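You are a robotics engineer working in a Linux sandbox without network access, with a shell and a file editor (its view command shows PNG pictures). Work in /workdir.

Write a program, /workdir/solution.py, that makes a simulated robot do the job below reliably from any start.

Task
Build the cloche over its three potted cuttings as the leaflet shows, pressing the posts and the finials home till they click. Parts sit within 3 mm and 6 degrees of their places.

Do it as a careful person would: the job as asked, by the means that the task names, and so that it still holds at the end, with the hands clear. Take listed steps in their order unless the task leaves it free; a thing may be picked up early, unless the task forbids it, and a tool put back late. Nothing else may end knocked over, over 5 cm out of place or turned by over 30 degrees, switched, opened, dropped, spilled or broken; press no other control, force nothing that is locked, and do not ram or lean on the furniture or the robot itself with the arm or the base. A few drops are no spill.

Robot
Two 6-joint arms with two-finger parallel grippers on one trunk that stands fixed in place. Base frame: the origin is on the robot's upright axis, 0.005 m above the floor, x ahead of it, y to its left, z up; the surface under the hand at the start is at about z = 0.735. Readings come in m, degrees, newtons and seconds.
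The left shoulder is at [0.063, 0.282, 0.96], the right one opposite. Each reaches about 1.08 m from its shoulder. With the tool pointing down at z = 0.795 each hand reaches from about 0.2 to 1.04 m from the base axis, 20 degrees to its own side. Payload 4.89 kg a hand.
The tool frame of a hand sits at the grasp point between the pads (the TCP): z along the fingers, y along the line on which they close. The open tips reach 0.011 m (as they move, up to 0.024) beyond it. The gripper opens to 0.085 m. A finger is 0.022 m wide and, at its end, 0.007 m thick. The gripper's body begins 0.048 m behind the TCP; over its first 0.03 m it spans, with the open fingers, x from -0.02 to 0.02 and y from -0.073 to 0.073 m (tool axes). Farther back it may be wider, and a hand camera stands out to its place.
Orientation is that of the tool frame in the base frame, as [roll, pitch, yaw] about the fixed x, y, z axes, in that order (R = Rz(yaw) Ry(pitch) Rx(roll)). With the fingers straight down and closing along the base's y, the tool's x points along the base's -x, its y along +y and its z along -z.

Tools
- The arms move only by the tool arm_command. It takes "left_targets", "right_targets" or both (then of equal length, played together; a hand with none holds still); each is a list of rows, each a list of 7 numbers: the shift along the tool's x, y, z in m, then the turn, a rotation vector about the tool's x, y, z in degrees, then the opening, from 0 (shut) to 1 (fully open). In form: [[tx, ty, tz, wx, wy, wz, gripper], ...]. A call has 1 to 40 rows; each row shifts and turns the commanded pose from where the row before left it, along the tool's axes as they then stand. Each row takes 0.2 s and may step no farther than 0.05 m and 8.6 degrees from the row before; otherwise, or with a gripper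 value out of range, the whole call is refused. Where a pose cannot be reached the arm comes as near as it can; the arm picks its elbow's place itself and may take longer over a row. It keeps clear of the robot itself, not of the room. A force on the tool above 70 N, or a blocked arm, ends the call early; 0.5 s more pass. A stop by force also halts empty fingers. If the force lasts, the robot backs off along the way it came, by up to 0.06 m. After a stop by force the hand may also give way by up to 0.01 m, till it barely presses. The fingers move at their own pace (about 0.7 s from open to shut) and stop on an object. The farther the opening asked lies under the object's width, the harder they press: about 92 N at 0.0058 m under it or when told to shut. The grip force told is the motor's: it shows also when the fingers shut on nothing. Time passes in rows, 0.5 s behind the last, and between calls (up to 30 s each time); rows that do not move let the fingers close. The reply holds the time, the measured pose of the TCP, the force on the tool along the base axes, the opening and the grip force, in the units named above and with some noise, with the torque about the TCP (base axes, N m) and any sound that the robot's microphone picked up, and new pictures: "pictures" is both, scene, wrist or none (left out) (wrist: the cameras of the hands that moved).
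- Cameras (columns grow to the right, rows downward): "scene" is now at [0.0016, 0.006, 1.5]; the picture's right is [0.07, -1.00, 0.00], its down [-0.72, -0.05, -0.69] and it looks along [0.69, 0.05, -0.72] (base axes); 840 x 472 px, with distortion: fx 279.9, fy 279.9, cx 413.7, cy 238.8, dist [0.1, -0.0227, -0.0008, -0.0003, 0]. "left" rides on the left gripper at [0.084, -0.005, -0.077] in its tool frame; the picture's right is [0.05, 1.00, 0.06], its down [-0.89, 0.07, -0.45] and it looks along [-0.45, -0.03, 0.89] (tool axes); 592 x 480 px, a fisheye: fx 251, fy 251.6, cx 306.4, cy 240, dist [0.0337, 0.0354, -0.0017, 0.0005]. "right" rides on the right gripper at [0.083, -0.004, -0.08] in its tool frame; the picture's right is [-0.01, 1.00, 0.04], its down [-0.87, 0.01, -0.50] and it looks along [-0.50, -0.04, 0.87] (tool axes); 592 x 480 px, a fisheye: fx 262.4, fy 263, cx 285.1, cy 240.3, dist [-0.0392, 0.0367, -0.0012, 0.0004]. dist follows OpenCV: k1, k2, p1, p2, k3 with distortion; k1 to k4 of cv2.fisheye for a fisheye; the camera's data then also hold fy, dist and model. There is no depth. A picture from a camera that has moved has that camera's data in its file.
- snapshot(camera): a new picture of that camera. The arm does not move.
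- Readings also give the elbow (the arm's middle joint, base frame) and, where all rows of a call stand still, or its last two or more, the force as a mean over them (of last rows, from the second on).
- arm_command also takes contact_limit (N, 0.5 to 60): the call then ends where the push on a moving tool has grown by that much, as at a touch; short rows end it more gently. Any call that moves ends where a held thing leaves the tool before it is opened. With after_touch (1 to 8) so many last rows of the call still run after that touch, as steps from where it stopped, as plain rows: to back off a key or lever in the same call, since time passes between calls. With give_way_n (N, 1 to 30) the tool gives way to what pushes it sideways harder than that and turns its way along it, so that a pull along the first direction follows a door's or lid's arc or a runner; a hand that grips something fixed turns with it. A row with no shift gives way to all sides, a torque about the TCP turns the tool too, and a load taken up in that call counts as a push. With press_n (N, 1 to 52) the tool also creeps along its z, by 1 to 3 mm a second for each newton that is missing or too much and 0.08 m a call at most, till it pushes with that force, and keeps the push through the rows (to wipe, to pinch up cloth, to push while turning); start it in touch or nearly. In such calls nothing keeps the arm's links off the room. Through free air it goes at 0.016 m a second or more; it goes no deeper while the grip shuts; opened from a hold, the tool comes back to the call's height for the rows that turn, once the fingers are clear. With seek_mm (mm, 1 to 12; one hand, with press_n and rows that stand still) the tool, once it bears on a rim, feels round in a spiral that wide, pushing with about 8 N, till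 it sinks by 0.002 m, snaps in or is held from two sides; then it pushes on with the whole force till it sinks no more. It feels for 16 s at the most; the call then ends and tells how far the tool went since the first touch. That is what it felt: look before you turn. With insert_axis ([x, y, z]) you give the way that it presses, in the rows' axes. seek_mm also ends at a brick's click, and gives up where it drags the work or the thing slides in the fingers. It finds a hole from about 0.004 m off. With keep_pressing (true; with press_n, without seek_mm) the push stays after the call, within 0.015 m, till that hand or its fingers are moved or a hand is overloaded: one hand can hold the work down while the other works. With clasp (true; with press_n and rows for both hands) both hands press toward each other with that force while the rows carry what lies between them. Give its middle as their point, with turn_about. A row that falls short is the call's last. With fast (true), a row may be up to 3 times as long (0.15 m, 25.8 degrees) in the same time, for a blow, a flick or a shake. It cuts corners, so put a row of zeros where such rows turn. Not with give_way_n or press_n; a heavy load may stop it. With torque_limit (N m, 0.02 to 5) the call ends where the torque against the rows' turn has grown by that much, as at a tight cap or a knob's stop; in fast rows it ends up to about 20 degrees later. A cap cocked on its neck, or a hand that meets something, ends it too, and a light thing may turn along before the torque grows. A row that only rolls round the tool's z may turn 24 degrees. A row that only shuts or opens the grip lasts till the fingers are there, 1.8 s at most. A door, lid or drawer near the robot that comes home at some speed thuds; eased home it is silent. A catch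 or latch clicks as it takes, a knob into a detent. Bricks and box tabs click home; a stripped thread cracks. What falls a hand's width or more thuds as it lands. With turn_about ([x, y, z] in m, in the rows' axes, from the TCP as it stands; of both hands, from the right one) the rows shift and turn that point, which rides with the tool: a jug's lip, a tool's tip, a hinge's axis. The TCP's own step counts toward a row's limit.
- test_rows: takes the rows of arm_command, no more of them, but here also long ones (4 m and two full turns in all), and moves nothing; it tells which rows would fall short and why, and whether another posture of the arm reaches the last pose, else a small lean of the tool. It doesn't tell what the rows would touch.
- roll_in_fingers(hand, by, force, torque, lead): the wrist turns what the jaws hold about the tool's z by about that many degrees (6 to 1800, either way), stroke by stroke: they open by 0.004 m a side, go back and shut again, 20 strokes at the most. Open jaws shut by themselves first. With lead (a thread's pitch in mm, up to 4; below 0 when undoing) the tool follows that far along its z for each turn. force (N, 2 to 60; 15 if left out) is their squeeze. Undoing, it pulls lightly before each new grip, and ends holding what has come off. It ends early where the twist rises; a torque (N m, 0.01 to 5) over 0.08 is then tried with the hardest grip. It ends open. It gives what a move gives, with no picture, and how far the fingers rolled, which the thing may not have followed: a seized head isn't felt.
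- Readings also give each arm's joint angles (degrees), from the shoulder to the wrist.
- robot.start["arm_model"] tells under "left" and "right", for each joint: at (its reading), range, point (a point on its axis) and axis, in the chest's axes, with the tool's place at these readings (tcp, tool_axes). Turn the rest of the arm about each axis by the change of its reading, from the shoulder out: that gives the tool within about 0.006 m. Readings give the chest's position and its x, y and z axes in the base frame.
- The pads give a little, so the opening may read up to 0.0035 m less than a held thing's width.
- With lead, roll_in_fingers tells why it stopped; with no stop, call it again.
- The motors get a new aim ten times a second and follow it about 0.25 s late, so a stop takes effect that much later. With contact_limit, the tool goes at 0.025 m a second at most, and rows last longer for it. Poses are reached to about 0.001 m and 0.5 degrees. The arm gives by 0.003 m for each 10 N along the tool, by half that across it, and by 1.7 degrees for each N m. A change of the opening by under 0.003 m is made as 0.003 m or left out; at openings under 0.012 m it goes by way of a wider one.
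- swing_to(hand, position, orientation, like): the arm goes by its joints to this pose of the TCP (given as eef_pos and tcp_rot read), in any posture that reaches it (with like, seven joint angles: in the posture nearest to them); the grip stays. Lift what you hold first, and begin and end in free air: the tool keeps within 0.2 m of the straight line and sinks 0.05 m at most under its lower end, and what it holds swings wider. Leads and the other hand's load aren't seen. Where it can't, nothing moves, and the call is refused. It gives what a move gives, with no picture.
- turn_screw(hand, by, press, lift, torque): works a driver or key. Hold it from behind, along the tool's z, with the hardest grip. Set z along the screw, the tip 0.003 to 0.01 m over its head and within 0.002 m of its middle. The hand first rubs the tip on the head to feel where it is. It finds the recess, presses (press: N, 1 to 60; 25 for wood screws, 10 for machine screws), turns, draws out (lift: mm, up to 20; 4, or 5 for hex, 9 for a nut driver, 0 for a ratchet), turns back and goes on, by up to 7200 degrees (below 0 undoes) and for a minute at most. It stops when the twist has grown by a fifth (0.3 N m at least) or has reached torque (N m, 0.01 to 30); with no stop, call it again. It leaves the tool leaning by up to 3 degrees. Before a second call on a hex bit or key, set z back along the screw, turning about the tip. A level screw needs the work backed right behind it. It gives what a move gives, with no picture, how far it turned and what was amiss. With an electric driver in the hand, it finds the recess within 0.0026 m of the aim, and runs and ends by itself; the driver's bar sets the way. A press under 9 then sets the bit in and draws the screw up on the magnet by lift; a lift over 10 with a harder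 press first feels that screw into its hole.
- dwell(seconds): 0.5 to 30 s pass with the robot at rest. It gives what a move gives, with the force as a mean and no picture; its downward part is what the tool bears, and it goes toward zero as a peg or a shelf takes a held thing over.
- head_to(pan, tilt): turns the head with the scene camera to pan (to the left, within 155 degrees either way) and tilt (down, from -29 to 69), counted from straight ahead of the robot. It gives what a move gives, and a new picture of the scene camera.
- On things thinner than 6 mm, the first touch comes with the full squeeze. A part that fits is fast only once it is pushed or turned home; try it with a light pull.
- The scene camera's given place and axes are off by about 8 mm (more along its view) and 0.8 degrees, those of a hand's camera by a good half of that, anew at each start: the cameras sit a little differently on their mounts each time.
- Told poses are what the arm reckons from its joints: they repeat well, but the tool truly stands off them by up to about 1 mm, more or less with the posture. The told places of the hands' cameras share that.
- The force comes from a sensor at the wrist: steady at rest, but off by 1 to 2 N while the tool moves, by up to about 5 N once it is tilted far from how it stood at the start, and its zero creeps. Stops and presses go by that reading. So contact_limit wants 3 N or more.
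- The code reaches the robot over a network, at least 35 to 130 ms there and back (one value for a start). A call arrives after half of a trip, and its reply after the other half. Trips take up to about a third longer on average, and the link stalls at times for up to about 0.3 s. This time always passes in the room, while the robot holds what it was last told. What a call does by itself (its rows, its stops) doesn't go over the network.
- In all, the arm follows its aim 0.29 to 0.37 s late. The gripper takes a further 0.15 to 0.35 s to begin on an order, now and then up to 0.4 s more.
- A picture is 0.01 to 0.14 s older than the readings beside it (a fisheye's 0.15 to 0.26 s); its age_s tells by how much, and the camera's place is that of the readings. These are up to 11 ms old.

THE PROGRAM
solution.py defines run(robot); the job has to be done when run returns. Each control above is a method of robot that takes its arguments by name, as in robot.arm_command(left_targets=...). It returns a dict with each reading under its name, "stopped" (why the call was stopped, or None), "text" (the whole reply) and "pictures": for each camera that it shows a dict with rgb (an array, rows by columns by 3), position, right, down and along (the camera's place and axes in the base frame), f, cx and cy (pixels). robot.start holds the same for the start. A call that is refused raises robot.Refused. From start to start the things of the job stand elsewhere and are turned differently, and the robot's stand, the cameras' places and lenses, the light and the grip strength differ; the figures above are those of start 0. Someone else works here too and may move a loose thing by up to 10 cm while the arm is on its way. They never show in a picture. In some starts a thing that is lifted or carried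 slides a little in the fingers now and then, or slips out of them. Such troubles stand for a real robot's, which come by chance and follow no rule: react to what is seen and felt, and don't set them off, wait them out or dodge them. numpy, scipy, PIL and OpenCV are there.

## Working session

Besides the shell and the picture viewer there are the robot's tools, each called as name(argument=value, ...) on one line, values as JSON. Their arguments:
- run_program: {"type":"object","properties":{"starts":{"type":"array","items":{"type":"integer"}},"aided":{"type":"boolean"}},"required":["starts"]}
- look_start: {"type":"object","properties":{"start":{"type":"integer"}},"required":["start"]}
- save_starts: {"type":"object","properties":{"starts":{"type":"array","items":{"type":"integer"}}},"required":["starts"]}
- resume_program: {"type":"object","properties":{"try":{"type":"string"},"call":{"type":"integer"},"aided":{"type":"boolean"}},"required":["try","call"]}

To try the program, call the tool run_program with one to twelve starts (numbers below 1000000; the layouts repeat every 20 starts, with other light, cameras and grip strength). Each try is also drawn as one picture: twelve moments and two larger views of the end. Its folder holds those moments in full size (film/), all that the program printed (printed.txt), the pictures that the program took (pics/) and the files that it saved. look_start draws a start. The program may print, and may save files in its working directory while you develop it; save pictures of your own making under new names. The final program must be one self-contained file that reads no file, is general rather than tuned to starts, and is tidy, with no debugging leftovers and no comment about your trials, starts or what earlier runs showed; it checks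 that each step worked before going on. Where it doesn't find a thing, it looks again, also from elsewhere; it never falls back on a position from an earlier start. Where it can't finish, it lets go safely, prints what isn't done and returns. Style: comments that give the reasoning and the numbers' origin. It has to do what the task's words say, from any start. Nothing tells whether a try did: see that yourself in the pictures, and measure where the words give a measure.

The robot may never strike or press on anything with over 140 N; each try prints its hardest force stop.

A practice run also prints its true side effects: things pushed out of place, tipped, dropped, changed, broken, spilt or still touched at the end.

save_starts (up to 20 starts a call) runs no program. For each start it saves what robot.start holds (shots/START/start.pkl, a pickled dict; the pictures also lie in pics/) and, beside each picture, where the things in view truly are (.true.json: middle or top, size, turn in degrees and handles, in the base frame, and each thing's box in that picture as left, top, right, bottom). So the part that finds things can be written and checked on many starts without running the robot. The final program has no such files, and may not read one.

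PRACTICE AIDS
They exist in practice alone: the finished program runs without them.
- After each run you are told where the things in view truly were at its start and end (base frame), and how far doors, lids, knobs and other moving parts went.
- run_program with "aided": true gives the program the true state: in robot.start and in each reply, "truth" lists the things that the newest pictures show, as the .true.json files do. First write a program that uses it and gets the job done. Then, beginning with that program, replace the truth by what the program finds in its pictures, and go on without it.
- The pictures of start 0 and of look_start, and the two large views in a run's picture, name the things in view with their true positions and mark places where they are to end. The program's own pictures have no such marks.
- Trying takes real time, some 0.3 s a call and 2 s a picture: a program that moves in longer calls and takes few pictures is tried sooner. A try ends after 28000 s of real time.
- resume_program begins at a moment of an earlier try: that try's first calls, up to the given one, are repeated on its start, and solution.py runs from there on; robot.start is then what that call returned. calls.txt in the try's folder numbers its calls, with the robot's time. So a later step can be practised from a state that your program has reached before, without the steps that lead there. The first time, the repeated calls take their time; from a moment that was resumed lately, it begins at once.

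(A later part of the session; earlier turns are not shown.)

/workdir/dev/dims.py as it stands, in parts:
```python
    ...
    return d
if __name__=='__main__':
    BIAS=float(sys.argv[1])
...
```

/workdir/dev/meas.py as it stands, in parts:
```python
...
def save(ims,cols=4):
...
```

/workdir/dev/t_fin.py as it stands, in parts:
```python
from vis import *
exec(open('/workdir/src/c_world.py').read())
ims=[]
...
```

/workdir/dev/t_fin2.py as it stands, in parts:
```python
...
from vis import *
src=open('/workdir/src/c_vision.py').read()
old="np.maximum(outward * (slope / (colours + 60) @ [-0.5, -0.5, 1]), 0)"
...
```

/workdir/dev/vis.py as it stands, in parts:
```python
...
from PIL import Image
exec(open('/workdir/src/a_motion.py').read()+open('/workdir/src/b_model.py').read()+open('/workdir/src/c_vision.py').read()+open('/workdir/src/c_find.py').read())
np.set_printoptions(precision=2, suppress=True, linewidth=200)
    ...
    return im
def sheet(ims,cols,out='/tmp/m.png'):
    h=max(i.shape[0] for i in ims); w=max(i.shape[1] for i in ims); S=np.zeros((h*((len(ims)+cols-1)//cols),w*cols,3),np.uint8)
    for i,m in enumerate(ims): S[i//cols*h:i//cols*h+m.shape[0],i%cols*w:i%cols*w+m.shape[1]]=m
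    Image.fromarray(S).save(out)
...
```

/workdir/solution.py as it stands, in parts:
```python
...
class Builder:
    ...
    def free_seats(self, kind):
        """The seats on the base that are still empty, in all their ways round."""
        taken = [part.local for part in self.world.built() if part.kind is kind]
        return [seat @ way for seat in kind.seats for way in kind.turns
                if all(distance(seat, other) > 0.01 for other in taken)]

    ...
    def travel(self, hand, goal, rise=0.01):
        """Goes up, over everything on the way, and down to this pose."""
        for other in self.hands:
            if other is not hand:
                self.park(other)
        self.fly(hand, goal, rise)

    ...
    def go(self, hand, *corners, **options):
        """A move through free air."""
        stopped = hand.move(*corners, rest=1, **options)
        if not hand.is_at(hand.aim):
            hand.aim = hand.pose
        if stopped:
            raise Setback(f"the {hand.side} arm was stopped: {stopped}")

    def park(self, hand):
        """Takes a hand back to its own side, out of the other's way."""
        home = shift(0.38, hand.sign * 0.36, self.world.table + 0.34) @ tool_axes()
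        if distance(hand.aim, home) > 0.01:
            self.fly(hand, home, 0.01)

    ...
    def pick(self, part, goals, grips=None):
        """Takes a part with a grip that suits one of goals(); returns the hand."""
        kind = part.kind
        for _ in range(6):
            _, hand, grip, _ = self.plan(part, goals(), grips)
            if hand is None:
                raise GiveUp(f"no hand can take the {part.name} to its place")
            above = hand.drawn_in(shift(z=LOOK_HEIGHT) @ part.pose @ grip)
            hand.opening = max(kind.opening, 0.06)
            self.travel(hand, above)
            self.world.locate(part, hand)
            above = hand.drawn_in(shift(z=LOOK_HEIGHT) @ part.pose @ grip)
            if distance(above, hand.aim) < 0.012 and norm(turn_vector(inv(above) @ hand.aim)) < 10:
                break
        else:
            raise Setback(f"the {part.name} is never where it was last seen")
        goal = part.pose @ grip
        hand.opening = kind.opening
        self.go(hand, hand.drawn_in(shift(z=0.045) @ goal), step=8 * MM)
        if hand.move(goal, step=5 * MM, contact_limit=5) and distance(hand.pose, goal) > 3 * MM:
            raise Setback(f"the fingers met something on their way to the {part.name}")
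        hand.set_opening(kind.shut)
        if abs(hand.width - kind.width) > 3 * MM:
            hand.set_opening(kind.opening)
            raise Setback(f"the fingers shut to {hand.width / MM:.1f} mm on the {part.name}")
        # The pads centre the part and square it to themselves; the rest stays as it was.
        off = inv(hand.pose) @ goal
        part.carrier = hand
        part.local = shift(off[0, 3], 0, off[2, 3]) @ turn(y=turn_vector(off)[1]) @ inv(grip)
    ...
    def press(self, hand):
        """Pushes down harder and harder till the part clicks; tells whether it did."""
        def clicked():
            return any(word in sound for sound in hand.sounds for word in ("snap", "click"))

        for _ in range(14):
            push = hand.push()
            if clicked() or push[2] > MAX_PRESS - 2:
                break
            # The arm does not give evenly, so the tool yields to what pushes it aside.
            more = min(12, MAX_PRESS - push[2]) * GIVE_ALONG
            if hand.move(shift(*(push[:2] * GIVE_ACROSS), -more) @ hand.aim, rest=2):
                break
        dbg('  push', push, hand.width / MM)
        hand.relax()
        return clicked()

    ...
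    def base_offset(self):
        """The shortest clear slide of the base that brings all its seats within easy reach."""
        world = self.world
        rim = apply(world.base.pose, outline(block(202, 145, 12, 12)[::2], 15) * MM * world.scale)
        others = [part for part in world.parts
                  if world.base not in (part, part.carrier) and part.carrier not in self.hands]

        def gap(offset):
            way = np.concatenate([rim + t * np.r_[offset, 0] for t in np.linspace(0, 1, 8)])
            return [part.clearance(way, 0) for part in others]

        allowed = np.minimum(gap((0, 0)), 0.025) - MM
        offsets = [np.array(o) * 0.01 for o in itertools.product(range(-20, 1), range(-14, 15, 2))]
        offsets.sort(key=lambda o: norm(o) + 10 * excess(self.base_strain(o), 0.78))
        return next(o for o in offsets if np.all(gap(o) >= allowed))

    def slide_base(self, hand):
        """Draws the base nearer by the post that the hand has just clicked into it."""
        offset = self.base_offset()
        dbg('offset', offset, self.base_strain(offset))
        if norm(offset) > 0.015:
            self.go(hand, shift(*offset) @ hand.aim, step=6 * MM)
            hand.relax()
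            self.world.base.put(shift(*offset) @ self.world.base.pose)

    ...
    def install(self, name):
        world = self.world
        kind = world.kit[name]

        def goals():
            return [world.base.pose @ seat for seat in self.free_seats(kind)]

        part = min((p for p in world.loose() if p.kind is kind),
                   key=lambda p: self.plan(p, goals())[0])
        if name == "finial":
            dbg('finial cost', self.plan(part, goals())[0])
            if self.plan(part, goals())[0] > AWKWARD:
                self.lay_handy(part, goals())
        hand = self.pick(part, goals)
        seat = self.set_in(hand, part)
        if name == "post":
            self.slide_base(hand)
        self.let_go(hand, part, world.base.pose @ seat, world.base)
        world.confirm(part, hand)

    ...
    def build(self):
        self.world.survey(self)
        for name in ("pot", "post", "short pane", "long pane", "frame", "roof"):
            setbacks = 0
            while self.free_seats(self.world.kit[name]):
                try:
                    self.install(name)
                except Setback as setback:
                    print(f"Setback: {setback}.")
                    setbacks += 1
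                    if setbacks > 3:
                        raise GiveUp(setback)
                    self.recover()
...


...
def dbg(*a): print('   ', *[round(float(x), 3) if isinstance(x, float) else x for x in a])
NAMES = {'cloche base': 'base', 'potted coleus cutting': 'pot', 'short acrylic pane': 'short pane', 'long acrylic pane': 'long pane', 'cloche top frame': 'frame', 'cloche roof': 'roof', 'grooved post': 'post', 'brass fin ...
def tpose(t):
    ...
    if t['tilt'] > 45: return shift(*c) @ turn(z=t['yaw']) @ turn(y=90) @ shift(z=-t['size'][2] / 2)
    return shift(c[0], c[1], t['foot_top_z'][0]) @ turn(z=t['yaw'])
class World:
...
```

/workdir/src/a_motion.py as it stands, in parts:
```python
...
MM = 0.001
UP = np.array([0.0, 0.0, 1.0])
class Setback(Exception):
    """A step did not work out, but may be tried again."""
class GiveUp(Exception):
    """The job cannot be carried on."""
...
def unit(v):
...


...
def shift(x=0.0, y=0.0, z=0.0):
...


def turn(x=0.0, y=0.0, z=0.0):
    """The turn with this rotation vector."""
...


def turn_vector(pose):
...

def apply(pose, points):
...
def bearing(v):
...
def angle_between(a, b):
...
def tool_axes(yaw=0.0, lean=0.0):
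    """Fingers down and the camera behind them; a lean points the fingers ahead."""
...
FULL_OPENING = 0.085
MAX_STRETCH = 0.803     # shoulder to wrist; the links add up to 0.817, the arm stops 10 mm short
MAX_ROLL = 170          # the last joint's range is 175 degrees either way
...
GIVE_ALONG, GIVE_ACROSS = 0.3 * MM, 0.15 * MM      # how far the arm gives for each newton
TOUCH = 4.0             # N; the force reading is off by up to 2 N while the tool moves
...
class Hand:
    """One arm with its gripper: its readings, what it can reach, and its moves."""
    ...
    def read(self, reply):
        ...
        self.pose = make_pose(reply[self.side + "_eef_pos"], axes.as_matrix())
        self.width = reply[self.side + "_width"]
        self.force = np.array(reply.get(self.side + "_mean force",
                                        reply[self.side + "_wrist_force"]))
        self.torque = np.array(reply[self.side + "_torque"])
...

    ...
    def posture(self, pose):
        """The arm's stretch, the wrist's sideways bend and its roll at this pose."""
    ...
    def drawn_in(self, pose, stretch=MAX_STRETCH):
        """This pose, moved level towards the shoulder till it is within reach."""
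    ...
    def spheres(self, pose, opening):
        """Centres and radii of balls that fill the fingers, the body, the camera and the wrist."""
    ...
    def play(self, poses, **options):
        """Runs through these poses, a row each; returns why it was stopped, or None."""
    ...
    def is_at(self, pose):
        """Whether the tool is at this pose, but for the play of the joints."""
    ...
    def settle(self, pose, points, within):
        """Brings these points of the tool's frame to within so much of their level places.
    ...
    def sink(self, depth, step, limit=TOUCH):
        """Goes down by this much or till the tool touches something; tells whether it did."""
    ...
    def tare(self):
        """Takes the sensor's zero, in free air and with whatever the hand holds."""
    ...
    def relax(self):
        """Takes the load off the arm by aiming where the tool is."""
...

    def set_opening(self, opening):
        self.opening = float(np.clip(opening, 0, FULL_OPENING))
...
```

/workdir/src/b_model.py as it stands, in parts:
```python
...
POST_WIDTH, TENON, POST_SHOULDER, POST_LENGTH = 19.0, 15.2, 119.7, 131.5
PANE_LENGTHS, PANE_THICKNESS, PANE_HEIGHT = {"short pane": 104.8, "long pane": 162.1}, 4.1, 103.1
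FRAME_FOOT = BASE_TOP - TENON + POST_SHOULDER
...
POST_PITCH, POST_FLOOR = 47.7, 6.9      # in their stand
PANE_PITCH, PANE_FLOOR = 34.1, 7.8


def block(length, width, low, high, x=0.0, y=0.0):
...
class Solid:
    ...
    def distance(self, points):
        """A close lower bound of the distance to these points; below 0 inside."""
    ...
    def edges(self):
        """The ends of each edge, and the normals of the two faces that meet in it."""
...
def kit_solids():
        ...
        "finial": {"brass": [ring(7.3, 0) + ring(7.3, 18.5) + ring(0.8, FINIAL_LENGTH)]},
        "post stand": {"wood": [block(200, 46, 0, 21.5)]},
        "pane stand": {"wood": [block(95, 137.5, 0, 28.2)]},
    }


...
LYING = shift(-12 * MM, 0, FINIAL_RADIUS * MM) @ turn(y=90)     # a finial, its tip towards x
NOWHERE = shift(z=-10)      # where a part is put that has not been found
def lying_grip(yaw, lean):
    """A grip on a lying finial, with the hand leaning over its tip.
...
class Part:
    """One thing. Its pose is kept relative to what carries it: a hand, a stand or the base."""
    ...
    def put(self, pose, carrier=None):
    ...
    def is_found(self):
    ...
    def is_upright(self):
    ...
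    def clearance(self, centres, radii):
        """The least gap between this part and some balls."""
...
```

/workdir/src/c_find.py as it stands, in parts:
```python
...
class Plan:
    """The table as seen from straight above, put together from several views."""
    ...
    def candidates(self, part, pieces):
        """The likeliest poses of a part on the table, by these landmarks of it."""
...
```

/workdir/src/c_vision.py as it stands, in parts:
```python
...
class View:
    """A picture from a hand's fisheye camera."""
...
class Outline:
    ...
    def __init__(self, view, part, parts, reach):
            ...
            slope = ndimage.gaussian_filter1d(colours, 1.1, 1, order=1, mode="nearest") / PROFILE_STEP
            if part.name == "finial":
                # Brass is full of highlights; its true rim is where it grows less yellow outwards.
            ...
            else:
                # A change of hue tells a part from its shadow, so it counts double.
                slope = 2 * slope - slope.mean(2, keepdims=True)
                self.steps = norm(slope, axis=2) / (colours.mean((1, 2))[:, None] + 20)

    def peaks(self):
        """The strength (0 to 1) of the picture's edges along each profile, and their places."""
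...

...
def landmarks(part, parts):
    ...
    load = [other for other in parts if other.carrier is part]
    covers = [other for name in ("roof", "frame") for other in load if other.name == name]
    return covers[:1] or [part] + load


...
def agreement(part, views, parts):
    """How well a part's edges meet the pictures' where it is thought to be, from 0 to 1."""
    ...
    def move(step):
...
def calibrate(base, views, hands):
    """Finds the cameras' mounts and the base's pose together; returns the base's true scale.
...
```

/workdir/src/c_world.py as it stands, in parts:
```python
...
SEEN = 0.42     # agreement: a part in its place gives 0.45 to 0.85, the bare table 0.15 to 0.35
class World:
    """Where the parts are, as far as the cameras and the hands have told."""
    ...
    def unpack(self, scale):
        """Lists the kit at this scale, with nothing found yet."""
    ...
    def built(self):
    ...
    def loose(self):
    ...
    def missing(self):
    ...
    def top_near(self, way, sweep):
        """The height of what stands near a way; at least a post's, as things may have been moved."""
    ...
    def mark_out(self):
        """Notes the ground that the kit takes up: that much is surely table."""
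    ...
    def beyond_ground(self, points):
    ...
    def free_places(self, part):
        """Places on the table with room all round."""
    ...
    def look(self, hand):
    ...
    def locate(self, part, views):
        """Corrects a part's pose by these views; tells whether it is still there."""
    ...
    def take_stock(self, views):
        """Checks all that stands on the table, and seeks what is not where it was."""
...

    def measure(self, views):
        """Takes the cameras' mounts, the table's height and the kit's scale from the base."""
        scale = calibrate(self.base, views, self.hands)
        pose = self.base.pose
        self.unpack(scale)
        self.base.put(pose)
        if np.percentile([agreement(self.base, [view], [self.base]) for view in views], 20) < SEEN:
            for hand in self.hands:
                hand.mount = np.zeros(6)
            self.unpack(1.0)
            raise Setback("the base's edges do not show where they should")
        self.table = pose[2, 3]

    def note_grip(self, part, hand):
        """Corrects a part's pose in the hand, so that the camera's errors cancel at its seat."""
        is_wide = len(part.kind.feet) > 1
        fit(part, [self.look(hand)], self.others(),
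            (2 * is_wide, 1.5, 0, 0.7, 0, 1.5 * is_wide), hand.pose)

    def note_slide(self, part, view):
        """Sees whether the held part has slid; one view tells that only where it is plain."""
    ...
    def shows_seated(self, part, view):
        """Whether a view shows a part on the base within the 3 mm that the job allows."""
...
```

```bash
cd /workdir && python - <<'E'
s=open('src/c_vision.py').read()
a=s.index('            if part.name == "finial":'); b=s.index("    def peaks")
s=s[:a]+'''            # A change of hue tells a part from its shadow, so it counts double.
            slope = 2 * slope - slope.mean(2, keepdims=True)
            self.steps = norm(slope, axis=2) / (colours.mean((1, 2))[:, None] + 20)

'''+s[b:]
open('src/c_vision.py','w').write(s)
s=open('src/a_motion.py').read()
s=s.replace("""        self.width = reply[self.side + "_width"]
""","""        self.width = reply[self.side + "_width"]
        self.squeeze = reply[self.side + "_grip_force"]
""")
s=s.replace("""    def set_opening(self""","""    def grips(self, width):
        \"\"\"Whether the fingers press on something this wide; the pads give by up to 1 mm.\"\"\"
        return self.squeeze > 3 and abs(self.width - width) < 2.5 * MM

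    def set_opening(self""")
open('src/a_motion.py','w').write(s)
E
cat > src/d_job.py <<'E'


# ---------------------------------------------------------------------------
# The job
# ---------------------------------------------------------------------------

STEPS = ("pot", "post", "short pane", "long pane", "frame", "roof", "finial")   # the leaflet's
HEADROOM = 0.04         # under whatever travels over the table; a load may slide by 20 mm
HOVER = 0.03            # over the mouth of a seat
LOOK_HEIGHT = 0.065     # over a grip: the part is then in full view ahead of the fingertips
SIDE_PUSH = 2.5         # N; more than friction gives under a light touch
MAX_PRESS = 58          # N; a push fit takes up to 49 N, and the arm stops at 70 N
AWKWARD = 13            # cost; standing a finial up comes to 9.5 at its best
PATIENCE = 5            # setbacks in a row before the job is given up


def excess(value, allowed):
    return max(0.0, value - allowed)


class Builder:
    def __init__(self, robot):
        self.hands = [Hand(robot, "left"), Hand(robot, "right")]
        self.world = World(robot, self.hands)

    # Planning ---------------------------------------------------------------

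    def cost(self, hand, pose, part, rise):
        """How awkward it is to handle a part at this pose and so much above; inf if impossible."""
        stretch, bend, roll = hand.posture(shift(z=rise) @ pose)
        if stretch > MAX_STRETCH or abs(roll) > MAX_ROLL or abs(bend) > 60:
            return np.inf
        centres, radii = hand.spheres(pose, part.kind.opening)
        gap = min(0.03, (centres[:, 2] - radii)[radii > 0.009].min() - self.world.table,
                  *(other.clearance(centres, radii) for other in self.world.others(part)
                    if distance(other.pose, pose) < 0.55))
        if gap < 0:
            return np.inf
        # The leaflet and the plants behind the kit and the fence beside the table are not
        # modelled, so the hand had better stay between the kit and the robot.
        astray = (excess((centres[:, 0] + radii).max(), self.world.far_edge - 0.03)
                  + excess((abs(centres[:, 1]) + radii).max(), 0.7)
                  + excess(-hand.sign * pose[1, 3], 0.2))
        return (0.02 / (gap + 0.002) + (excess(stretch, 0.76) + excess(0.3, stretch)) / 0.02
                + excess(abs(roll), 90) / 100 + abs(bend) / 60 + astray / 0.03
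                + angle_between(pose[:3, 2], -UP) / 12)

    def plan(self, part, goals, grips=None):
        """The best (cost, hand, grip, goal) to take a part to one of these poses."""
        kind = part.kind
        picks = [(self.cost(hand, part.pose @ grip, part, kind.lift), hand, grip)
                 for hand in self.hands for grip in grips or kind.grips]
        best, known = (np.inf, None, None, None), {}
        for first, hand, grip in sorted(picks, key=lambda pick: pick[0]):
            if first >= best[0]:
                break
            for goal in goals:
                key = hand.side, tuple((goal @ grip).round(4).flat)
                if key not in known:
                    known[key] = self.cost(hand, goal @ grip, part, kind.depth + HOVER)
                if first + known[key] < best[0]:
                    best = first + known[key], hand, grip, goal
        return best

    def free_seats(self, kind):
        """The seats on the base that are still empty, in all their ways round."""
        taken = [part.local for part in self.world.built() if part.kind is kind]
        return [seat @ way for seat in kind.seats for way in kind.turns
                if all(distance(seat, other) > 0.01 for other in taken)]

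    def plan_seat(self, part):
        return self.plan(part, [self.world.base.pose @ seat for seat in self.free_seats(part.kind)])

    # Moving about -----------------------------------------------------------

    def go(self, hand, *corners, **options):
        """A move through free air."""
        stopped = hand.move(*corners, rest=1, **options)
        if not hand.is_at(hand.aim):
            hand.aim = hand.pose
        if stopped:
            raise Setback(f"the {hand.side} arm was stopped: {stopped}")

    def fly(self, hand, goal):
        """Goes up, over everything on the way, and down to this pose."""
        load = self.world.load(hand)
        hang, sweep = 0.03, 0.11
        if load is not None:
            corners = apply(load.local, load.kind.corners)
            hang = max(hang, *((-corners @ pose[2, :3]).max() for pose in (hand.aim, goal)))
            sweep = max(sweep, norm(corners, axis=1).max() + 0.02)
        sweep += 0.3 * max(norm(pose[:2, 2]) for pose in (hand.aim, goal))      # a leaning wrist
        way = np.linspace(hand.aim[:2, 3], goal[:2, 3], 20)
        height = self.world.top_near(way, sweep) + hang + HEADROOM
        corners = [shift(z=0.01) @ hand.aim]
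        if norm(way[0] - way[-1]) > 0.015 or norm(turn_vector(inv(hand.aim) @ goal)) > 10:
            ends = [hand.drawn_in(shift(z=excess(height, pose[2, 3])) @ pose)
                    for pose in (corners[0], goal)]
            corners = ends if norm((ends[0] - corners[0])[:2, 3]) < MM else corners + ends
        self.go(hand, *[corner for corner in corners if distance(corner, goal) > 3 * MM], goal)

    def park(self, hand):
        """Takes a hand back to its own side, out of the other's way."""
        home = shift(0.36, hand.sign * 0.43, self.world.table + 0.34) @ tool_axes()
        if distance(hand.aim, home) > 0.02:
            self.fly(hand, home)

    def travel(self, hand, goal):
        for other in self.hands:
            if other is not hand:
                self.park(other)
        self.fly(hand, goal)

    # Looking ----------------------------------------------------------------

    def view_from(self, hand, pose):
        hand.opening = FULL_OPENING
        self.travel(hand, hand.drawn_in(pose, 0.78))
        return self.world.look(hand)

    def overview(self, attempt):
        """Pictures of the whole table from above; each attempt looks from other places."""
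        ahead, out, yaw = [(0, 0, 0), (0.1, 0.13, 25), (-0.1, 0.07, -25)][attempt % 3]
        return [self.view_from(hand, shift(x + ahead, (y + out) * hand.sign, self.world.table + 0.3)
                               @ tool_axes(yaw * hand.sign))
                for hand in self.hands
                for x, y in ((0.58, 0.36), (0.84, 0.34), (0.8, 0.06), (0.58, 0.06))]

    def views_of_base(self):
        """Pictures of the base from all round, with the camera a quarter of a metre off."""
        middle, views = self.world.base.middle(), []
        for hand in self.hands[::-1]:
            for yaw, lean, tilt in ((0, 25, 0), (-100, 0, 0), (-50, 10, 20), (50, 10, -20),
                                    (100, 0, 0), (155, 0, 0)):
                axes = (tool_axes(bearing(middle - hand.shoulder) + yaw * hand.sign, lean)
                        @ turn(x=tilt * hand.sign))
                views.append(self.view_from(hand, shift(*middle) @ axes
                                            @ shift(-0.01 if lean else -0.07, 0, -0.195)))
        return views

    def survey(self):
        """Measures the base, and by it the cameras; then finds the rest of the kit."""
        world = self.world
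        for attempt in range(3):
            views = self.overview(attempt)
            for pose in Plan(views, world.table, 1.0).candidates(world.base, [world.base])[:1 + attempt]:
                world.base.put(pose)
                if world.measure(self.views_of_base()):
                    world.take_stock(views)
                    for again in (1, 2):
                        if world.missing():
                            world.take_stock(self.overview(attempt + again))
                    return world.mark_out()
        raise GiveUp("the base is not to be found")

    # Taking and setting parts -----------------------------------------------

    def pick(self, part, planner):
        """Takes a part as planner(part) says; returns the hand and the part's goal."""
        kind, world = part.kind, self.world
        for _ in range(3):
            _, hand, grip, goal = planner(part)
            if hand is None:
                raise Setback(f"no hand can take the {part.name} to its place")
            hand.opening, planned = max(kind.opening, 0.06), part.pose
            self.travel(hand, hand.drawn_in(shift(z=LOOK_HEIGHT) @ planned @ grip))
            if not world.locate(part, [world.look(hand)]):
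                raise Setback(f"the {part.name} is not where it was")
            if norm(turn_vector(inv(planned) @ part.pose)) < 15:
                break
        else:
            raise Setback(f"it is unclear how the {part.name} lies")
        target = part.pose @ grip
        hand.opening = kind.opening
        self.go(hand, hand.drawn_in(shift(z=0.05) @ target), step=5 * MM)
        hand.move(target, step=4 * MM, contact_limit=5)
        if distance(hand.pose, target) > 3 * MM:
            raise Setback(f"the fingers met something on their way to the {part.name}")
        hand.set_opening(kind.shut)
        if not hand.grips(kind.width):
            width = hand.width
            hand.set_opening(max(kind.opening, width + 0.01))
            raise Setback(f"the fingers shut to {width / MM:.1f} mm on the {part.name}")
        # The pads centre the part and square it to themselves; the rest stays as it was.
        off = inv(hand.pose) @ target
        part.haunts = [(part.pose, part.carrier)]
        part.put(hand.pose @ shift(off[0, 3], 0, off[2, 3]) @ turn(y=turn_vector(off)[1]) @ inv(grip),
                 hand)
        world.note_grip(part, hand)
        self.go(hand, shift(z=kind.lift) @ hand.aim, step=10 * MM)
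        return hand, goal

    def lower(self, hand, part, goal, depth):
        """Lowers the held part by feel into a seat of this depth; tells whether it got there.

        A push from the side means that it has found the opening, and the tool yields.
        Without one it stands on a rim, and the tool circles, wider each time.
        """
        def height():
            return part.pose[2, 3] - goal[2, 3]

        hand.tare()
        radii = [3.0 * MM, 2.4 * MM, 1.8 * MM, 1.3 * MM, 0.8 * MM]
        for attempt in range(12):
            before = height()
            if not hand.sink(8 * MM, 1.5 * MM) and not hand.sink(excess(height(), 4 * MM), 5 * MM, 6):
                hand.sink(15 * MM, 1.5 * MM)
            dbg('touch', part.name, height() / MM)
            if not hand.grips(part.kind.width):
                raise Setback(f"the {part.name} has slipped out of the fingers")
            if height() > 3 * MM and attempt % 4 == 0:
                self.world.note_slide(part, self.world.look(hand))
            # A slide in the fingers that is too small to see makes a part seem to stop short.
            is_in = height() < min(0.6 * depth, 0.025) and before - height() < 3 * MM
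            if height() < 3 * MM or is_in and attempt >= 2:
                return True
            level, middle = hand.aim, part.pose[:3, 3]
            bearing_down = shift(z=-2 * MM) @ level
            hand.move(bearing_down, rest=2)
            before = height()
            dbg('  bear', before / MM, hand.push(), hand.twist(middle))
            if norm(hand.push()[:2]) < SIDE_PUSH:
                if not radii:
                    break
                radius = radii.pop()
                circles = [shift(*middle + radius * np.array([np.cos(a), np.sin(a), 0]))
                           @ turn(z=0.4 * radius / MM * np.sin(1.5 * a)) @ shift(*-middle)
                           @ bearing_down for a in np.arange(1, 17) * np.pi / 4]
                hand.play(circles + circles[-1:] * 2)
                dbg('  wiggle', radius / MM, height() / MM, hand.push(), hand.twist(middle))
                if before - height() < 0.8 * MM and norm(hand.push()[:2]) < 2 * SIDE_PUSH:
                    hand.move(shift(z=MM) @ level)
                    continue
            push, twist = hand.push()[:2], hand.twist(middle)
            aside = push * GIVE_ACROSS + unit(push) * 0.5 * MM * (norm(push) > 1.5)
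            yaw = np.clip(3 * twist, -0.5, 0.5) * (abs(twist) > 0.12)
            hand.move(shift(*aside, 2 * MM) @ shift(*middle) @ turn(z=yaw) @ shift(*-middle) @ hand.aim)
        hand.relax()
        return False

    def press(self, hand):
        """Pushes down harder and harder till the part clicks; tells whether it did."""
        def clicked():
            return any(word in sound for sound in hand.sounds for word in ("snap", "click"))

        for _ in range(14):
            push = hand.push()
            dbg('  push', push, hand.pose[2, 3] / MM, hand.sounds)
            if clicked() or push[2] > MAX_PRESS - 2:
                break
            # The arm does not give evenly, so the tool yields to what pushes it aside.
            more = min(12, MAX_PRESS - push[2]) * GIVE_ALONG
            if hand.move(shift(*(push[:2] * GIVE_ACROSS), -more) @ hand.aim, rest=2):
                break
        hand.relax()
        return clicked()

    def set_in(self, hand, part, seat):
        """Takes the held part to its seat and puts it home; tells whether that worked."""
        kind, world = part.kind, self.world

        def tool_at(height):
            return shift(z=kind.depth + height) @ world.base.pose @ seat @ inv(part.local)

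        self.travel(hand, tool_at(HOVER))
        view = world.look(hand)
        world.note_slide(part, view)
        if part.name not in COVERS and not world.locate(world.base, [view]):
            raise Setback("the cloche is not where it was")
        self.go(hand, shift(z=excess(hand.aim[2, 3], tool_at(HOVER)[2, 3])) @ tool_at(HOVER))
        if hand.move(tool_at(3 * MM), step=4 * MM, contact_limit=TOUCH):
            self.go(hand, shift(z=4 * MM) @ hand.aim)
        else:
            hand.settle(tool_at(3 * MM), apply(part.local, kind.feet), kind.play)
        hand.sounds.clear()
        part.haunts[1:] = [(world.base.pose @ seat, None if kind.clicks else world.base)]
        return (self.lower(hand, part, world.base.pose @ seat, kind.depth)
                and (not kind.clicks or self.press(hand)))

    def let_go(self, hand, part, pose, carrier=None):
        hand.set_opening(part.kind.opening)
        part.put(pose, carrier)
        self.go(hand, hand.drawn_in(shift(z=LOOK_HEIGHT) @ hand.aim), step=20 * MM)

    def set_down(self, hand, part, pose, carrier=None):
        """Sets the held part on the table, or back into its stand."""
        self.travel(hand, hand.drawn_in(shift(z=part.kind.lift + HOVER) @ pose @ inv(part.local)))
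        hand.move(shift(z=part.kind.lift) @ pose @ inv(part.local), step=4 * MM, contact_limit=TOUCH)
        self.lower(hand, part, pose, part.kind.lift)
        hand.relax()
        self.let_go(hand, part, pose, carrier)

    # Bringing things within reach -------------------------------------------

    def base_offset(self):
        """The shortest clear slide of the base that brings all its seats within easy reach."""
        world, base = self.world, self.world.base
        needs = []      # for each part and seat, the (hand, pose) that could serve
        for part in world.loose():
            kind = part.kind
            able = [hand for hand in self.hands if not part.is_upright() or any(
                hand.posture(part.pose @ grip)[0] < 0.79 for grip in kind.grips)] or self.hands
            needs += [[(hand, shift(z=kind.depth + HOVER) @ base.pose @ seat @ kind.grips[0])
                       for hand in able] for seat in kind.seats]

        def strain(offset):
            return max((min(hand.posture(shift(*offset) @ pose)[0] for hand, pose in need)
                        for need in needs), default=0)

        rim = apply(base.pose, base.kind.edges[:, 0]) * [1, 1, 0] + (world.table + 0.01) * UP
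        others = [part for part in world.others(base) if part.carrier is None]

        def gaps(offset):
            way = np.vstack([rim + t * np.r_[offset, 0] for t in np.linspace(0, 1, 8)])
            return np.array([part.clearance(way, 0) for part in others]
                            + [0.035 - world.beyond_ground(way)])

        best, least, allowed = None, np.inf, np.minimum(gaps((0, 0)), 0.025) - MM
        for offset in sorted(np.mgrid[-0.2:0.001:0.01, -0.14:0.141:0.02].reshape(2, -1).T, key=norm):
            if norm(offset) < least:
                price = norm(offset) + 10 * excess(strain(offset), 0.785)
                if price < least and np.all(gaps(offset) >= allowed):
                    best, least = offset, price
        return best

    def slide_base(self, hand):
        """Draws the base nearer by the post that the hand has just clicked into it."""
        offset = self.base_offset()
        if offset.any():
            dbg('OFFSET', offset)
            self.go(hand, shift(*offset) @ hand.aim, step=6 * MM)
            hand.relax()
            self.world.base.put(shift(*offset) @ self.world.base.pose)

    def stand_up(self, finial):
        """Stands a lying finial on the table, since only a grip from above can press it home.

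        Where the hand cannot lean over it, it is only laid down more handily for now.
        """
        world = self.world
        middle = shift(0.62, 0, world.table)
        places = sorted(world.free_places(finial), key=lambda place: distance(place, middle)
                        + 2 * excess(0.28, distance(place, world.base.pose)))[:12:2]
        ways = finial.kind.turns[::2]
        leaning = [lying_grip(yaw, lean) for yaw in (0, 180) for lean in (30, 45, 60)]

        def plan_standing(part):
            return self.plan(part, [place @ way for place in places for way in ways], leaning)

        def plan_laying(part):
            poses = sorted((place @ way @ LYING for place in places for way in ways),
                           key=lambda pose: min(self.cost(hand, pose @ leaning[0], part, LOOK_HEIGHT)
                                                for hand in self.hands))
            return self.plan(part, poses[:12], [lying_grip(yaw, 0) for yaw in (0, 180)])

        dbg('finial cost', plan_standing(finial)[0])
        is_handy = plan_standing(finial)[0] < (np.inf if finial.haunts else AWKWARD)
        hand, goal = self.pick(finial, plan_standing if is_handy else plan_laying)
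        self.set_down(hand, finial, goal)

    # The steps --------------------------------------------------------------

    def install(self, part):
        world, base = self.world, self.world.base
        _, hand, _, goal = self.plan_seat(part)
        if part.name in COVERS and hand is not None:
            # It will hide its seat from the camera, so the hand looks at that first.
            above = shift(*goal[:3, 3] + 0.11 * UP) @ tool_axes(bearing(goal[:3, 3] - hand.shoulder))
            if not world.locate(base, [self.view_from(hand, above @ turn(z=yaw)) for yaw in (-80, 80)]):
                raise Setback("the cloche is not where it was")
        hand, goal = self.pick(part, self.plan_seat)
        seat = inv(base.pose) @ goal
        if not any(self.set_in(hand, part, seat) for _ in range(1 if part.name in COVERS else 2)):
            raise Setback(f"the {part.name} does not go home")
        if part.name == "post":
            self.slide_base(hand)
        self.let_go(hand, part, base.pose @ seat, base)
        if not world.shows_seated(part, world.look(hand)):
            part.haunts = [(part.pose, base)]
            part.put(NOWHERE)
            raise Setback(f"the {part.name} does not show in its seat")

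    def put_back(self):
        """Frees the hands after a setback: what they still hold goes back where it came from."""
        for hand in self.hands:
            part = self.world.load(hand)
            hand.aim = hand.pose
            hand.play([hand.aim] * 3)
            if part is not None and hand.grips(part.kind.width):
                self.set_down(hand, part, *part.haunts[0])
            elif part is not None:
                self.let_go(hand, part, NOWHERE)

    def advance(self, name):
        """Does the next thing that this step of the leaflet needs."""
        parts = [part for part in self.world.loose() if part.name == name]
        if not parts or not self.world.base.is_found():
            raise Setback(f"the {'base' if parts else name} is not to be seen")
        ready = [part for part in parts if part.is_upright()]
        if ready:
            self.install(min(ready, key=lambda part: self.plan_seat(part)[0]))
        else:
            self.stand_up(parts[0])

    def build(self):
        self.survey()
        setbacks, is_unsure = 0, False
        for name in STEPS:
            while self.free_seats(self.world.kit[name]):
                done = len(self.world.built())
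                try:
                    if is_unsure:
                        self.put_back()
                        self.world.take_stock(self.overview(setbacks - 1))
                        is_unsure = False
                    else:
                        self.advance(name)
                except Setback as setback:
                    print(f"Setback: {setback}.")
                    setbacks, is_unsure = setbacks + 1, True
                    if setbacks > PATIENCE:
                        raise GiveUp(setback) from None
                if len(self.world.built()) > done:
                    setbacks = 0

    def finish(self):
        """Leaves the hands empty and clear of the work, and tells what is not done."""
        try:
            self.put_back()
            for hand in self.hands:
                self.park(hand)
        except Setback as setback:
            print(f"The hands could not be cleared: {setback}.")
        left = [part.name for part in self.world.parts
                if part.kind.seats and part.carrier is not self.world.base]
        print("Not built in: " + ", ".join(sorted(left, key=STEPS.index)) + "." if left
              else "The cloche is built.")


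def run(robot):
    builder = Builder(robot)
    try:
        builder.build()
    except (GiveUp, Setback, robot.Refused) as reason:
        print(f"Giving up: {reason}.")
    builder.finish()
E
python - <<'E'
s=open('/workdir/src/c_world.py').read()
a=s.index("    def measure"); b=s.index("    def note_grip")
s=s[:a]+'''    def measure(self, views):
        """Takes the cameras' mounts, the table's height and the kit's scale from the base.

        Tells whether that worked, which it does only if this is the base and it lay still.
        """
        scale, pose = calibrate(self.base, views, self.hands), self.base.pose
        self.unpack(scale)
        self.base.put(pose)
        if np.percentile([agreement(self.base, [view], [self.base]) for view in views], 20) > SEEN:
            self.table = pose[2, 3]
            return True
        for hand in self.hands:
            hand.mount = np.zeros(6)
        self.unpack(1.0)
        return False

'''+s[b:]
open('/workdir/src/c_world.py','w').write(s)
s=open('/workdir/src/c_vision.py').read()
s=s.replace('for name in ("roof", "frame") for','for name in COVERS for')
open('/workdir/src/c_vision.py','w').write(s)
s=open('/workdir/src/b_model.py').read()
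s=s.replace("PANE_PITCH, PANE_FLOOR = 34.1, 7.8\n","PANE_PITCH, PANE_FLOOR = 34.1, 7.8\nCOVERS = (\"roof\", \"frame\")              # the parts that hide all under them, from the top\n")
open('/workdir/src/b_model.py','w').write(s)
E
cat > dev/debug.py <<'E'


import pickle, time, traceback, sys
np.set_printoptions(precision=1, suppress=True, linewidth=200)
LOG, DBG = [], open('dbg.txt', 'w')
NAMES = {'cloche base': 'base', 'potted coleus cutting': 'pot', 'short acrylic pane': 'short pane', 'long acrylic pane': 'long pane', 'cloche top frame': 'frame', 'cloche roof': 'roof', 'grooved post': 'post', 'brass finial': 'finial'}
CALLS = [0]
def dbg(*a): print('%4d' % CALLS[0], *[round(float(x), 2) if isinstance(x, (float, np.floating)) else x for x in a], file=DBG, flush=True)
def _err(part, view):
    C = [t for t in (view.truth or []) if NAMES.get(t['name']) == part.name]
    if not C: return ''
    c = part.middle(); t = min(C, key=lambda t: norm(t['centre'] - c))
    e = (t['centre'] - c) * 1e3
    if part.is_upright(): e[2] = (t['foot_top_z'][0] - part.pose[2, 3]) * 1e3
    yaw = (t['yaw'] - bearing(part.pose[:3, 0 if part.is_upright() else 2]) + 45) % 90 - 45
    return 'err %s yaw %.1f tilt %s%s' % (e, yaw, t['tilt'], ' BIG' if norm(e) > 3 else '')
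def _wrap(cls, name, after):
    inner = getattr(cls, name)
    def outer(self, *a, **k):
        DEPTH.append(name); before = a[0].pose if a and isinstance(a[0], Part) else None
        try: r = inner(self, *a, **k)
        finally: DEPTH.pop()
        after(self, r, before, *a); return r
    setattr(cls, name, outer)
DEPTH = []
def _look(self, hand):
    r = self.robot.snapshot(camera=hand.side); CALLS[0] += 1
    v = View(r['pictures'][hand.side], hand); v.truth = r.get('truth')
    LOG.append(dict(call=CALLS[0], tag=sys._getframe(1).f_code.co_name, side=hand.side, pic={k: x for k, x in r['pictures'][hand.side].items() if k != 'rgb'}, tool=hand.pose, width=hand.width, truth=v.truth, scale=self.scale, table=self.table, mounts=[h.mount for h in self.hands],
                    parts=[(q.name, q.local, None if q.carrier is None else q.carrier.side if q.carrier in self.hands else self.parts.index(q.carrier)) for q in self.parts]))
    return v
World.look = _look
_wrap(World, 'locate', lambda w, r, b, p, V: 'take_stock' in DEPTH or dbg('locate', p.name, r, agreement(p, V, w.others()), 'moved', (p.pose - b)[:2, 3] * 1e3, _err(p, V[0])))
_wrap(World, 'note_grip', lambda w, r, b, p, h: dbg('grip', p.name, h.side, h.width / MM, h.squeeze, (p.pose - b)[:3, 3] @ h.pose[:3, :3] * 1e3, turn_vector(inv(b) @ p.pose), 'posture %.2f %.0f %.0f' % h.posture(h.pose), 'lean %.0f' % angle_between(h.pose[:3, 2], -UP)))
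_wrap(World, 'note_slide', lambda w, r, b, p, v: dbg('SLIDE' if distance(b, p.pose) > 1e-5 else 'held', p.name, agreement(p, [v], w.others()), (p.pose - b)[:3, 3] * 1e3, _err(p, v)))
_wrap(World, 'shows_seated', lambda w, r, b, p, v: dbg('SET', p.name, r, agreement(p, [v], w.others()), _err(p, v)))
_wrap(World, 'measure', lambda w, r, b, V: dbg('measure', r, w.scale * 100, w.table * 1e3, *[h.mount for h in w.hands]))
def _stock(w, r, b, V):
    for p in w.parts:
        near = sorted(V, key=lambda v: distance(v.tool, p.pose))[:4]
        dbg('stock', p.name, *((p.pose[:3, 3] * 1e3, agreement(p, near, w.others()), _err(p, near[0])) if p.is_found() else ['MISSING']))
_wrap(World, 'take_stock', _stock)
_read = Hand.read
def _reading(self, reply):
    _read(self, reply)
    if reply is not self.robot.start: CALLS[0] += 1
    if reply.get('heard') or reply.get('stopped') and 'push' not in reply['stopped'] and 'contact' not in reply['stopped']: dbg('EVENT', reply.get('heard'), reply.get('stopped'))
Hand.read = _reading
Setback.__init__ = lambda self, *a: (dbg('SETBACK', *a), Exception.__init__(self, *a))[1]
_run = run
def run(robot):
    try: _run(robot)
    except Exception: traceback.print_exc(file=sys.stdout)
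    pickle.dump(LOG, open('log.pkl', 'wb'))
E
cat > mk.sh <<'E'
#!/bin/bash
cd /workdir
cat src/a_motion.py src/b_model.py src/c_vision.py src/c_find.py src/c_world.py src/d_job.py > /tmp/all.py
if [ "$1" = debug ]; then cat /tmp/all.py dev/debug.py > solution.py; else grep -v '^ *dbg(' /tmp/all.py > solution.py; fi
python -m py_compile solution.py && wc -l solution.py
E
./mk.sh debug
cat > dev/t_plan.py <<'E'
import sys,json,glob,pickle,types,time
exec(open('/tmp/all.py').read()); dbg=lambda *a:None
np.set_printoptions(precision=2, suppress=True, linewidth=200)
NAMES = {'cloche base': 'base', 'potted coleus cutting': 'pot', 'short acrylic pane': 'short pane', 'long acrylic pane': 'long pane', 'cloche top frame': 'frame', 'cloche roof': 'roof', 'grooved post': 'post', 'brass finial': 'finial'}
def tpose(t,flip):
    c = t['centre']
    if t['tilt'] > 45: return shift(*c) @ turn(z=t['yaw']+180*flip) @ turn(y=90) @ shift(z=-t['size'][2] / 2)
    return shift(c[0], c[1], t['foot_top_z'][0]) @ turn(z=t['yaw'])
class B(Builder):
    def pick(self,part,planner):
        c,h,g,goal=planner(part)
        if h is None: O.append('FAIL:'+part.name+str(np.array([min(h.posture(part.pose@g)[0] for g in part.kind.grips) for h in self.hands]).round(3).tolist())); raise GiveUp()
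        O.append('%s%s%.0f'%(part.name[0] if part.name!='post' else 'P',h.side[0].upper(),c)); part.haunts=[1]; part.carrier=h; return h,goal
    def set_down(self,h,part,pose,carrier=None): part.put(pose,carrier)
    def install(self,part):
        base=self.world.base
        try: h,goal=self.pick(part,self.plan_seat)
        except GiveUp: goal=base.pose@self.free_seats(part.kind)[0]
        part.put(goal,base)
        if part.name=='post':
            o=self.base_offset()
            if o.any(): O.append(str(o)); base.put(shift(*o)@base.pose)
    def survey(self): pass
def setup(s):
    st=pickle.load(open(f'/workdir/shots/{s}/start.pkl','rb'))
    J=json.load(open(glob.glob(f'/workdir/shots/{s}/**/*scene*.true.json',recursive=True)[0])); J=J if isinstance(J,list) else next(v for v in J.values() if isinstance(v,list))
    b=B(types.SimpleNamespace(start=st)); w=b.world; t=next(t for t in J if t['name']=='cloche base')
    w.table=t['foot_top_z'][0]; w.unpack((t['size'][0]+t['size'][1])/.347); w.parts=[Part(w.kit[NAMES[t['name']]],tpose(t,s>19)) for t in J]; w.base=next(p for p in w.parts if p.name=='base')
    for n, k, d in (('post', 'post stand', 0), ('pane', 'pane stand', 90)):
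        Q=[p for p in w.parts if p.name.endswith(n)]; P = np.array([p.pose[:3, 3] for p in Q])
        w.parts.append(Part(w.kit[k], shift(*P.mean(0)[:2], w.table) @ turn(z=d + bearing(P[-1] - P[0]))))
        for p in Q: p.put(p.pose,w.parts[-1])
    w.mark_out(); return b
if __name__=='__main__':
  for s in eval(sys.argv[1]):
    b=setup(s); O=[]; t0=time.time()
    try: b.build()
    except GiveUp: pass
    print(s,len(b.world.parts),*O,'%.0fs'%(time.time()-t0),flush=True)
E
cd dev; export OMP_NUM_THREADS=1; python t_plan.py "range(10)" > /tmp/f0.txt 2>&1 & python t_plan.py "range(10,20)" >/tmp/f1.txt 2>&1; wait; cat /tmp/f0.txt /tmp/f1.txt
```

```text
1532 solution.py
0 18 pL2 pR4 pL4 PL1 [-0.01  0.  ] PL1 PL2 PL1 sL5 sL4 lL4 lL1 fR2 rR5 fR10 fR3 fR1 fR10 FAIL:finial[0.866, 0.663] 9s
1 18 pL2 pR2 pL4 PL1 PL2 PL1 PL1 sL5 sL2 lL3 lL1 fR2 rR1 fR10 fR3 fR11 fR3 9s
2 18 pL2 pL2 pL2 PL1 PL1 PL1 PL1 sL4 sL4 lL3 lL1 fR2 rR2 fR11 fR3 fR10 fR4 9s
3 18 pL2 pL2 pR2 PL2 PL1 PL4 PL4 sL4 sL4 lL3 lL4 fR2 rR4 fL11 fL3 fR12 fL3 9s
4 18 pL2 pR3 pR4 PL1 [-0.11 -0.02] PL1 PL2 PR2 sR6 sR7 lR3 lR2 fR2 rL3 fR10 fR3 fR11 fR3 8s
5 18 pL2 pL2 pL4 PL2 PL1 PL2 PL1 sL4 sL2 lL3 lL1 fL2 rR2 fR10 fR2 fR10 fL3 11s
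6 18 pL2 pL2 pR2 PL1 PL1 PL2 PL1 sL4 sL4 lL4 lL1 fR2 rR1 fR12 fR3 fR10 fR3 8s
7 18 pL2 pL3 pL5 PR1 PL1 PL1 PL1 sL4 sL5 lL3 lL4 fR2 rR2 fR10 fR2 fR11 fR2 8s
8 18 pL2 pL2 pR2 PL1 PL1 PL2 PL1 sL4 sL4 lL3 lL2 fR2 rR1 fR10 fR3 fL8 fR10 fL6 8s
9 18 pL2 pR3 pR3 PL1 [-0.09  0.  ] PL2 PR2 PR3 sL4 FAIL:short pane[0.68, 0.926] lL4 lL4 fR2 rR1 fR10 fR3 fR10 fR3 17s
10 18 pL2 pR2 pL2 PL1 [-0.06  0.02] PR2 PL2 PL3 sL4 sL5 lL3 lL3 fR2 rR2 fR10 fR2 fR10 fL3 10s
11 18 pL2 pL2 pL3 PL1 PL2 PL1 PL1 sR5 sL4 lL4 lL2 fL2 rL1 fR10 fL3 fR10 fL3 10s
12 18 pL2 pL2 pL5 PL1 PL2 PL1 PL1 sL4 sL5 lL4 lL1 fR2 rR1 fR11 fR3 fR12 fR3 9s
13 18 pL2 pL2 pL2 PL2 [-0.06  0.02] PL1 [-0.02  0.  ] PL2 PL1 sR4 sR6 lR3 lR2 fR2 rL1 FAIL:finial[0.816, 0.883] 8s
14 18 pL2 pL2 pL8 PL1 [-0.07  0.  ] PL1 PL1 PL2 sL4 sL4 lL4 lL3 fR2 rR2 FAIL:finial[0.61, 0.703] 5s
15 18 pR2 pR3 pL8 PR1 [-0.13 -0.04] PL1 PL2 PR5 sR4 sR5 lR3 lR3 fR2 rL3 fR11 fR3 fR10 fR3 7s
16 18 pL2 pL2 pR5 PL2 [-0.06 -0.02] PL1 PL1 PL2 sL4 sL5 lL6 lL9 fR2 rR3 fR10 fR3 fR10 FAIL:finial[0.906, 0.649] 8s
17 18 pL2 pL2 pL3 PL2 PL2 PL2 PL2 sL4 sL5 lL5 lL4 fR2 rR1 fR9 fR3 fR10 fL3 9s
18 18 pR2 pL2 pL3 PL1 [-0.09  0.02] PL1 PL2 PL2 sL4 sL4 lL3 lL2 fR2 rR2 fR10 fR3 fR10 fL3 9s
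19 18 pL2 pL4 pR8 PL2 [-0.02  0.  ] PL2 [-0.03  0.  ] PL2 [-0.02  0.  ] PL1 [-0.02  0.  ] sR4 sR9 lR7 FAIL:long pane[0.963, 0.827] fL2 rL1 fR10 fR3 fR10 fL3 16s
```

```bash
cd /workdir/dev; export OMP_NUM_THREADS=1; cat > t_top.py <<'E'
from t_plan import *
from PIL import Image
def top(w,label):
    im=np.full((430,640,3),255,np.uint8); f=lambda P:np.c_[320-P[:,1]*470,(1.15-P[:,0])*470].astype(np.int32)
    for x in np.arange(.3,1.11,.1): cv2.polylines(im,[f(np.array([[x,-.7],[x,.7]]))],0,(230,230,230)); cv2.putText(im,'%.1f'%x,(0,int((1.15-x)*470)),0,.4,(0,0,0))
    for y in np.arange(-.6,.61,.1): cv2.polylines(im,[f(np.array([[.2,y],[1.2,y]]))],0,(230,230,230) if abs(y)>.01 else (150,150,150))
    cv2.polylines(im,[cv2.convexHull(f(np.vstack([p.corners() for p in w.parts])))],1,(255,160,160))
    for h in w.hands:
        P=[h.drawn_in(shift(*(h.shoulder[:2]+1.1*np.array([np.cos(a),np.sin(a)])),w.table+.15)@tool_axes())[:3,3] for a in np.linspace(-1.2,1.2,40)]; cv2.polylines(im,[f(np.array(P))],0,(150,150,255))
    for p in w.parts: cv2.polylines(im,[cv2.convexHull(f(p.corners()))],1,(200,120,0) if p.name=='finial' else (0,0,0)); 
    for p in w.parts:
        if p.name in('base','frame','roof'): cv2.putText(im,p.name,tuple(map(int,f(p.pose[None,:3,3])[0]-[15,0])),0,.4,(0,0,0))
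    cv2.putText(im,str(label),(30,20),0,.7,(255,0,0)); return im
I=[top(setup(s).world,s) for s in eval(sys.argv[1])]
Image.fromarray(np.vstack([np.hstack(I[i:i+2]) for i in range(0,len(I),2)])).save('/tmp/m.png')
E
python t_top.py "[9,13,14,15,16,19]"
```

```text
(no output)
```

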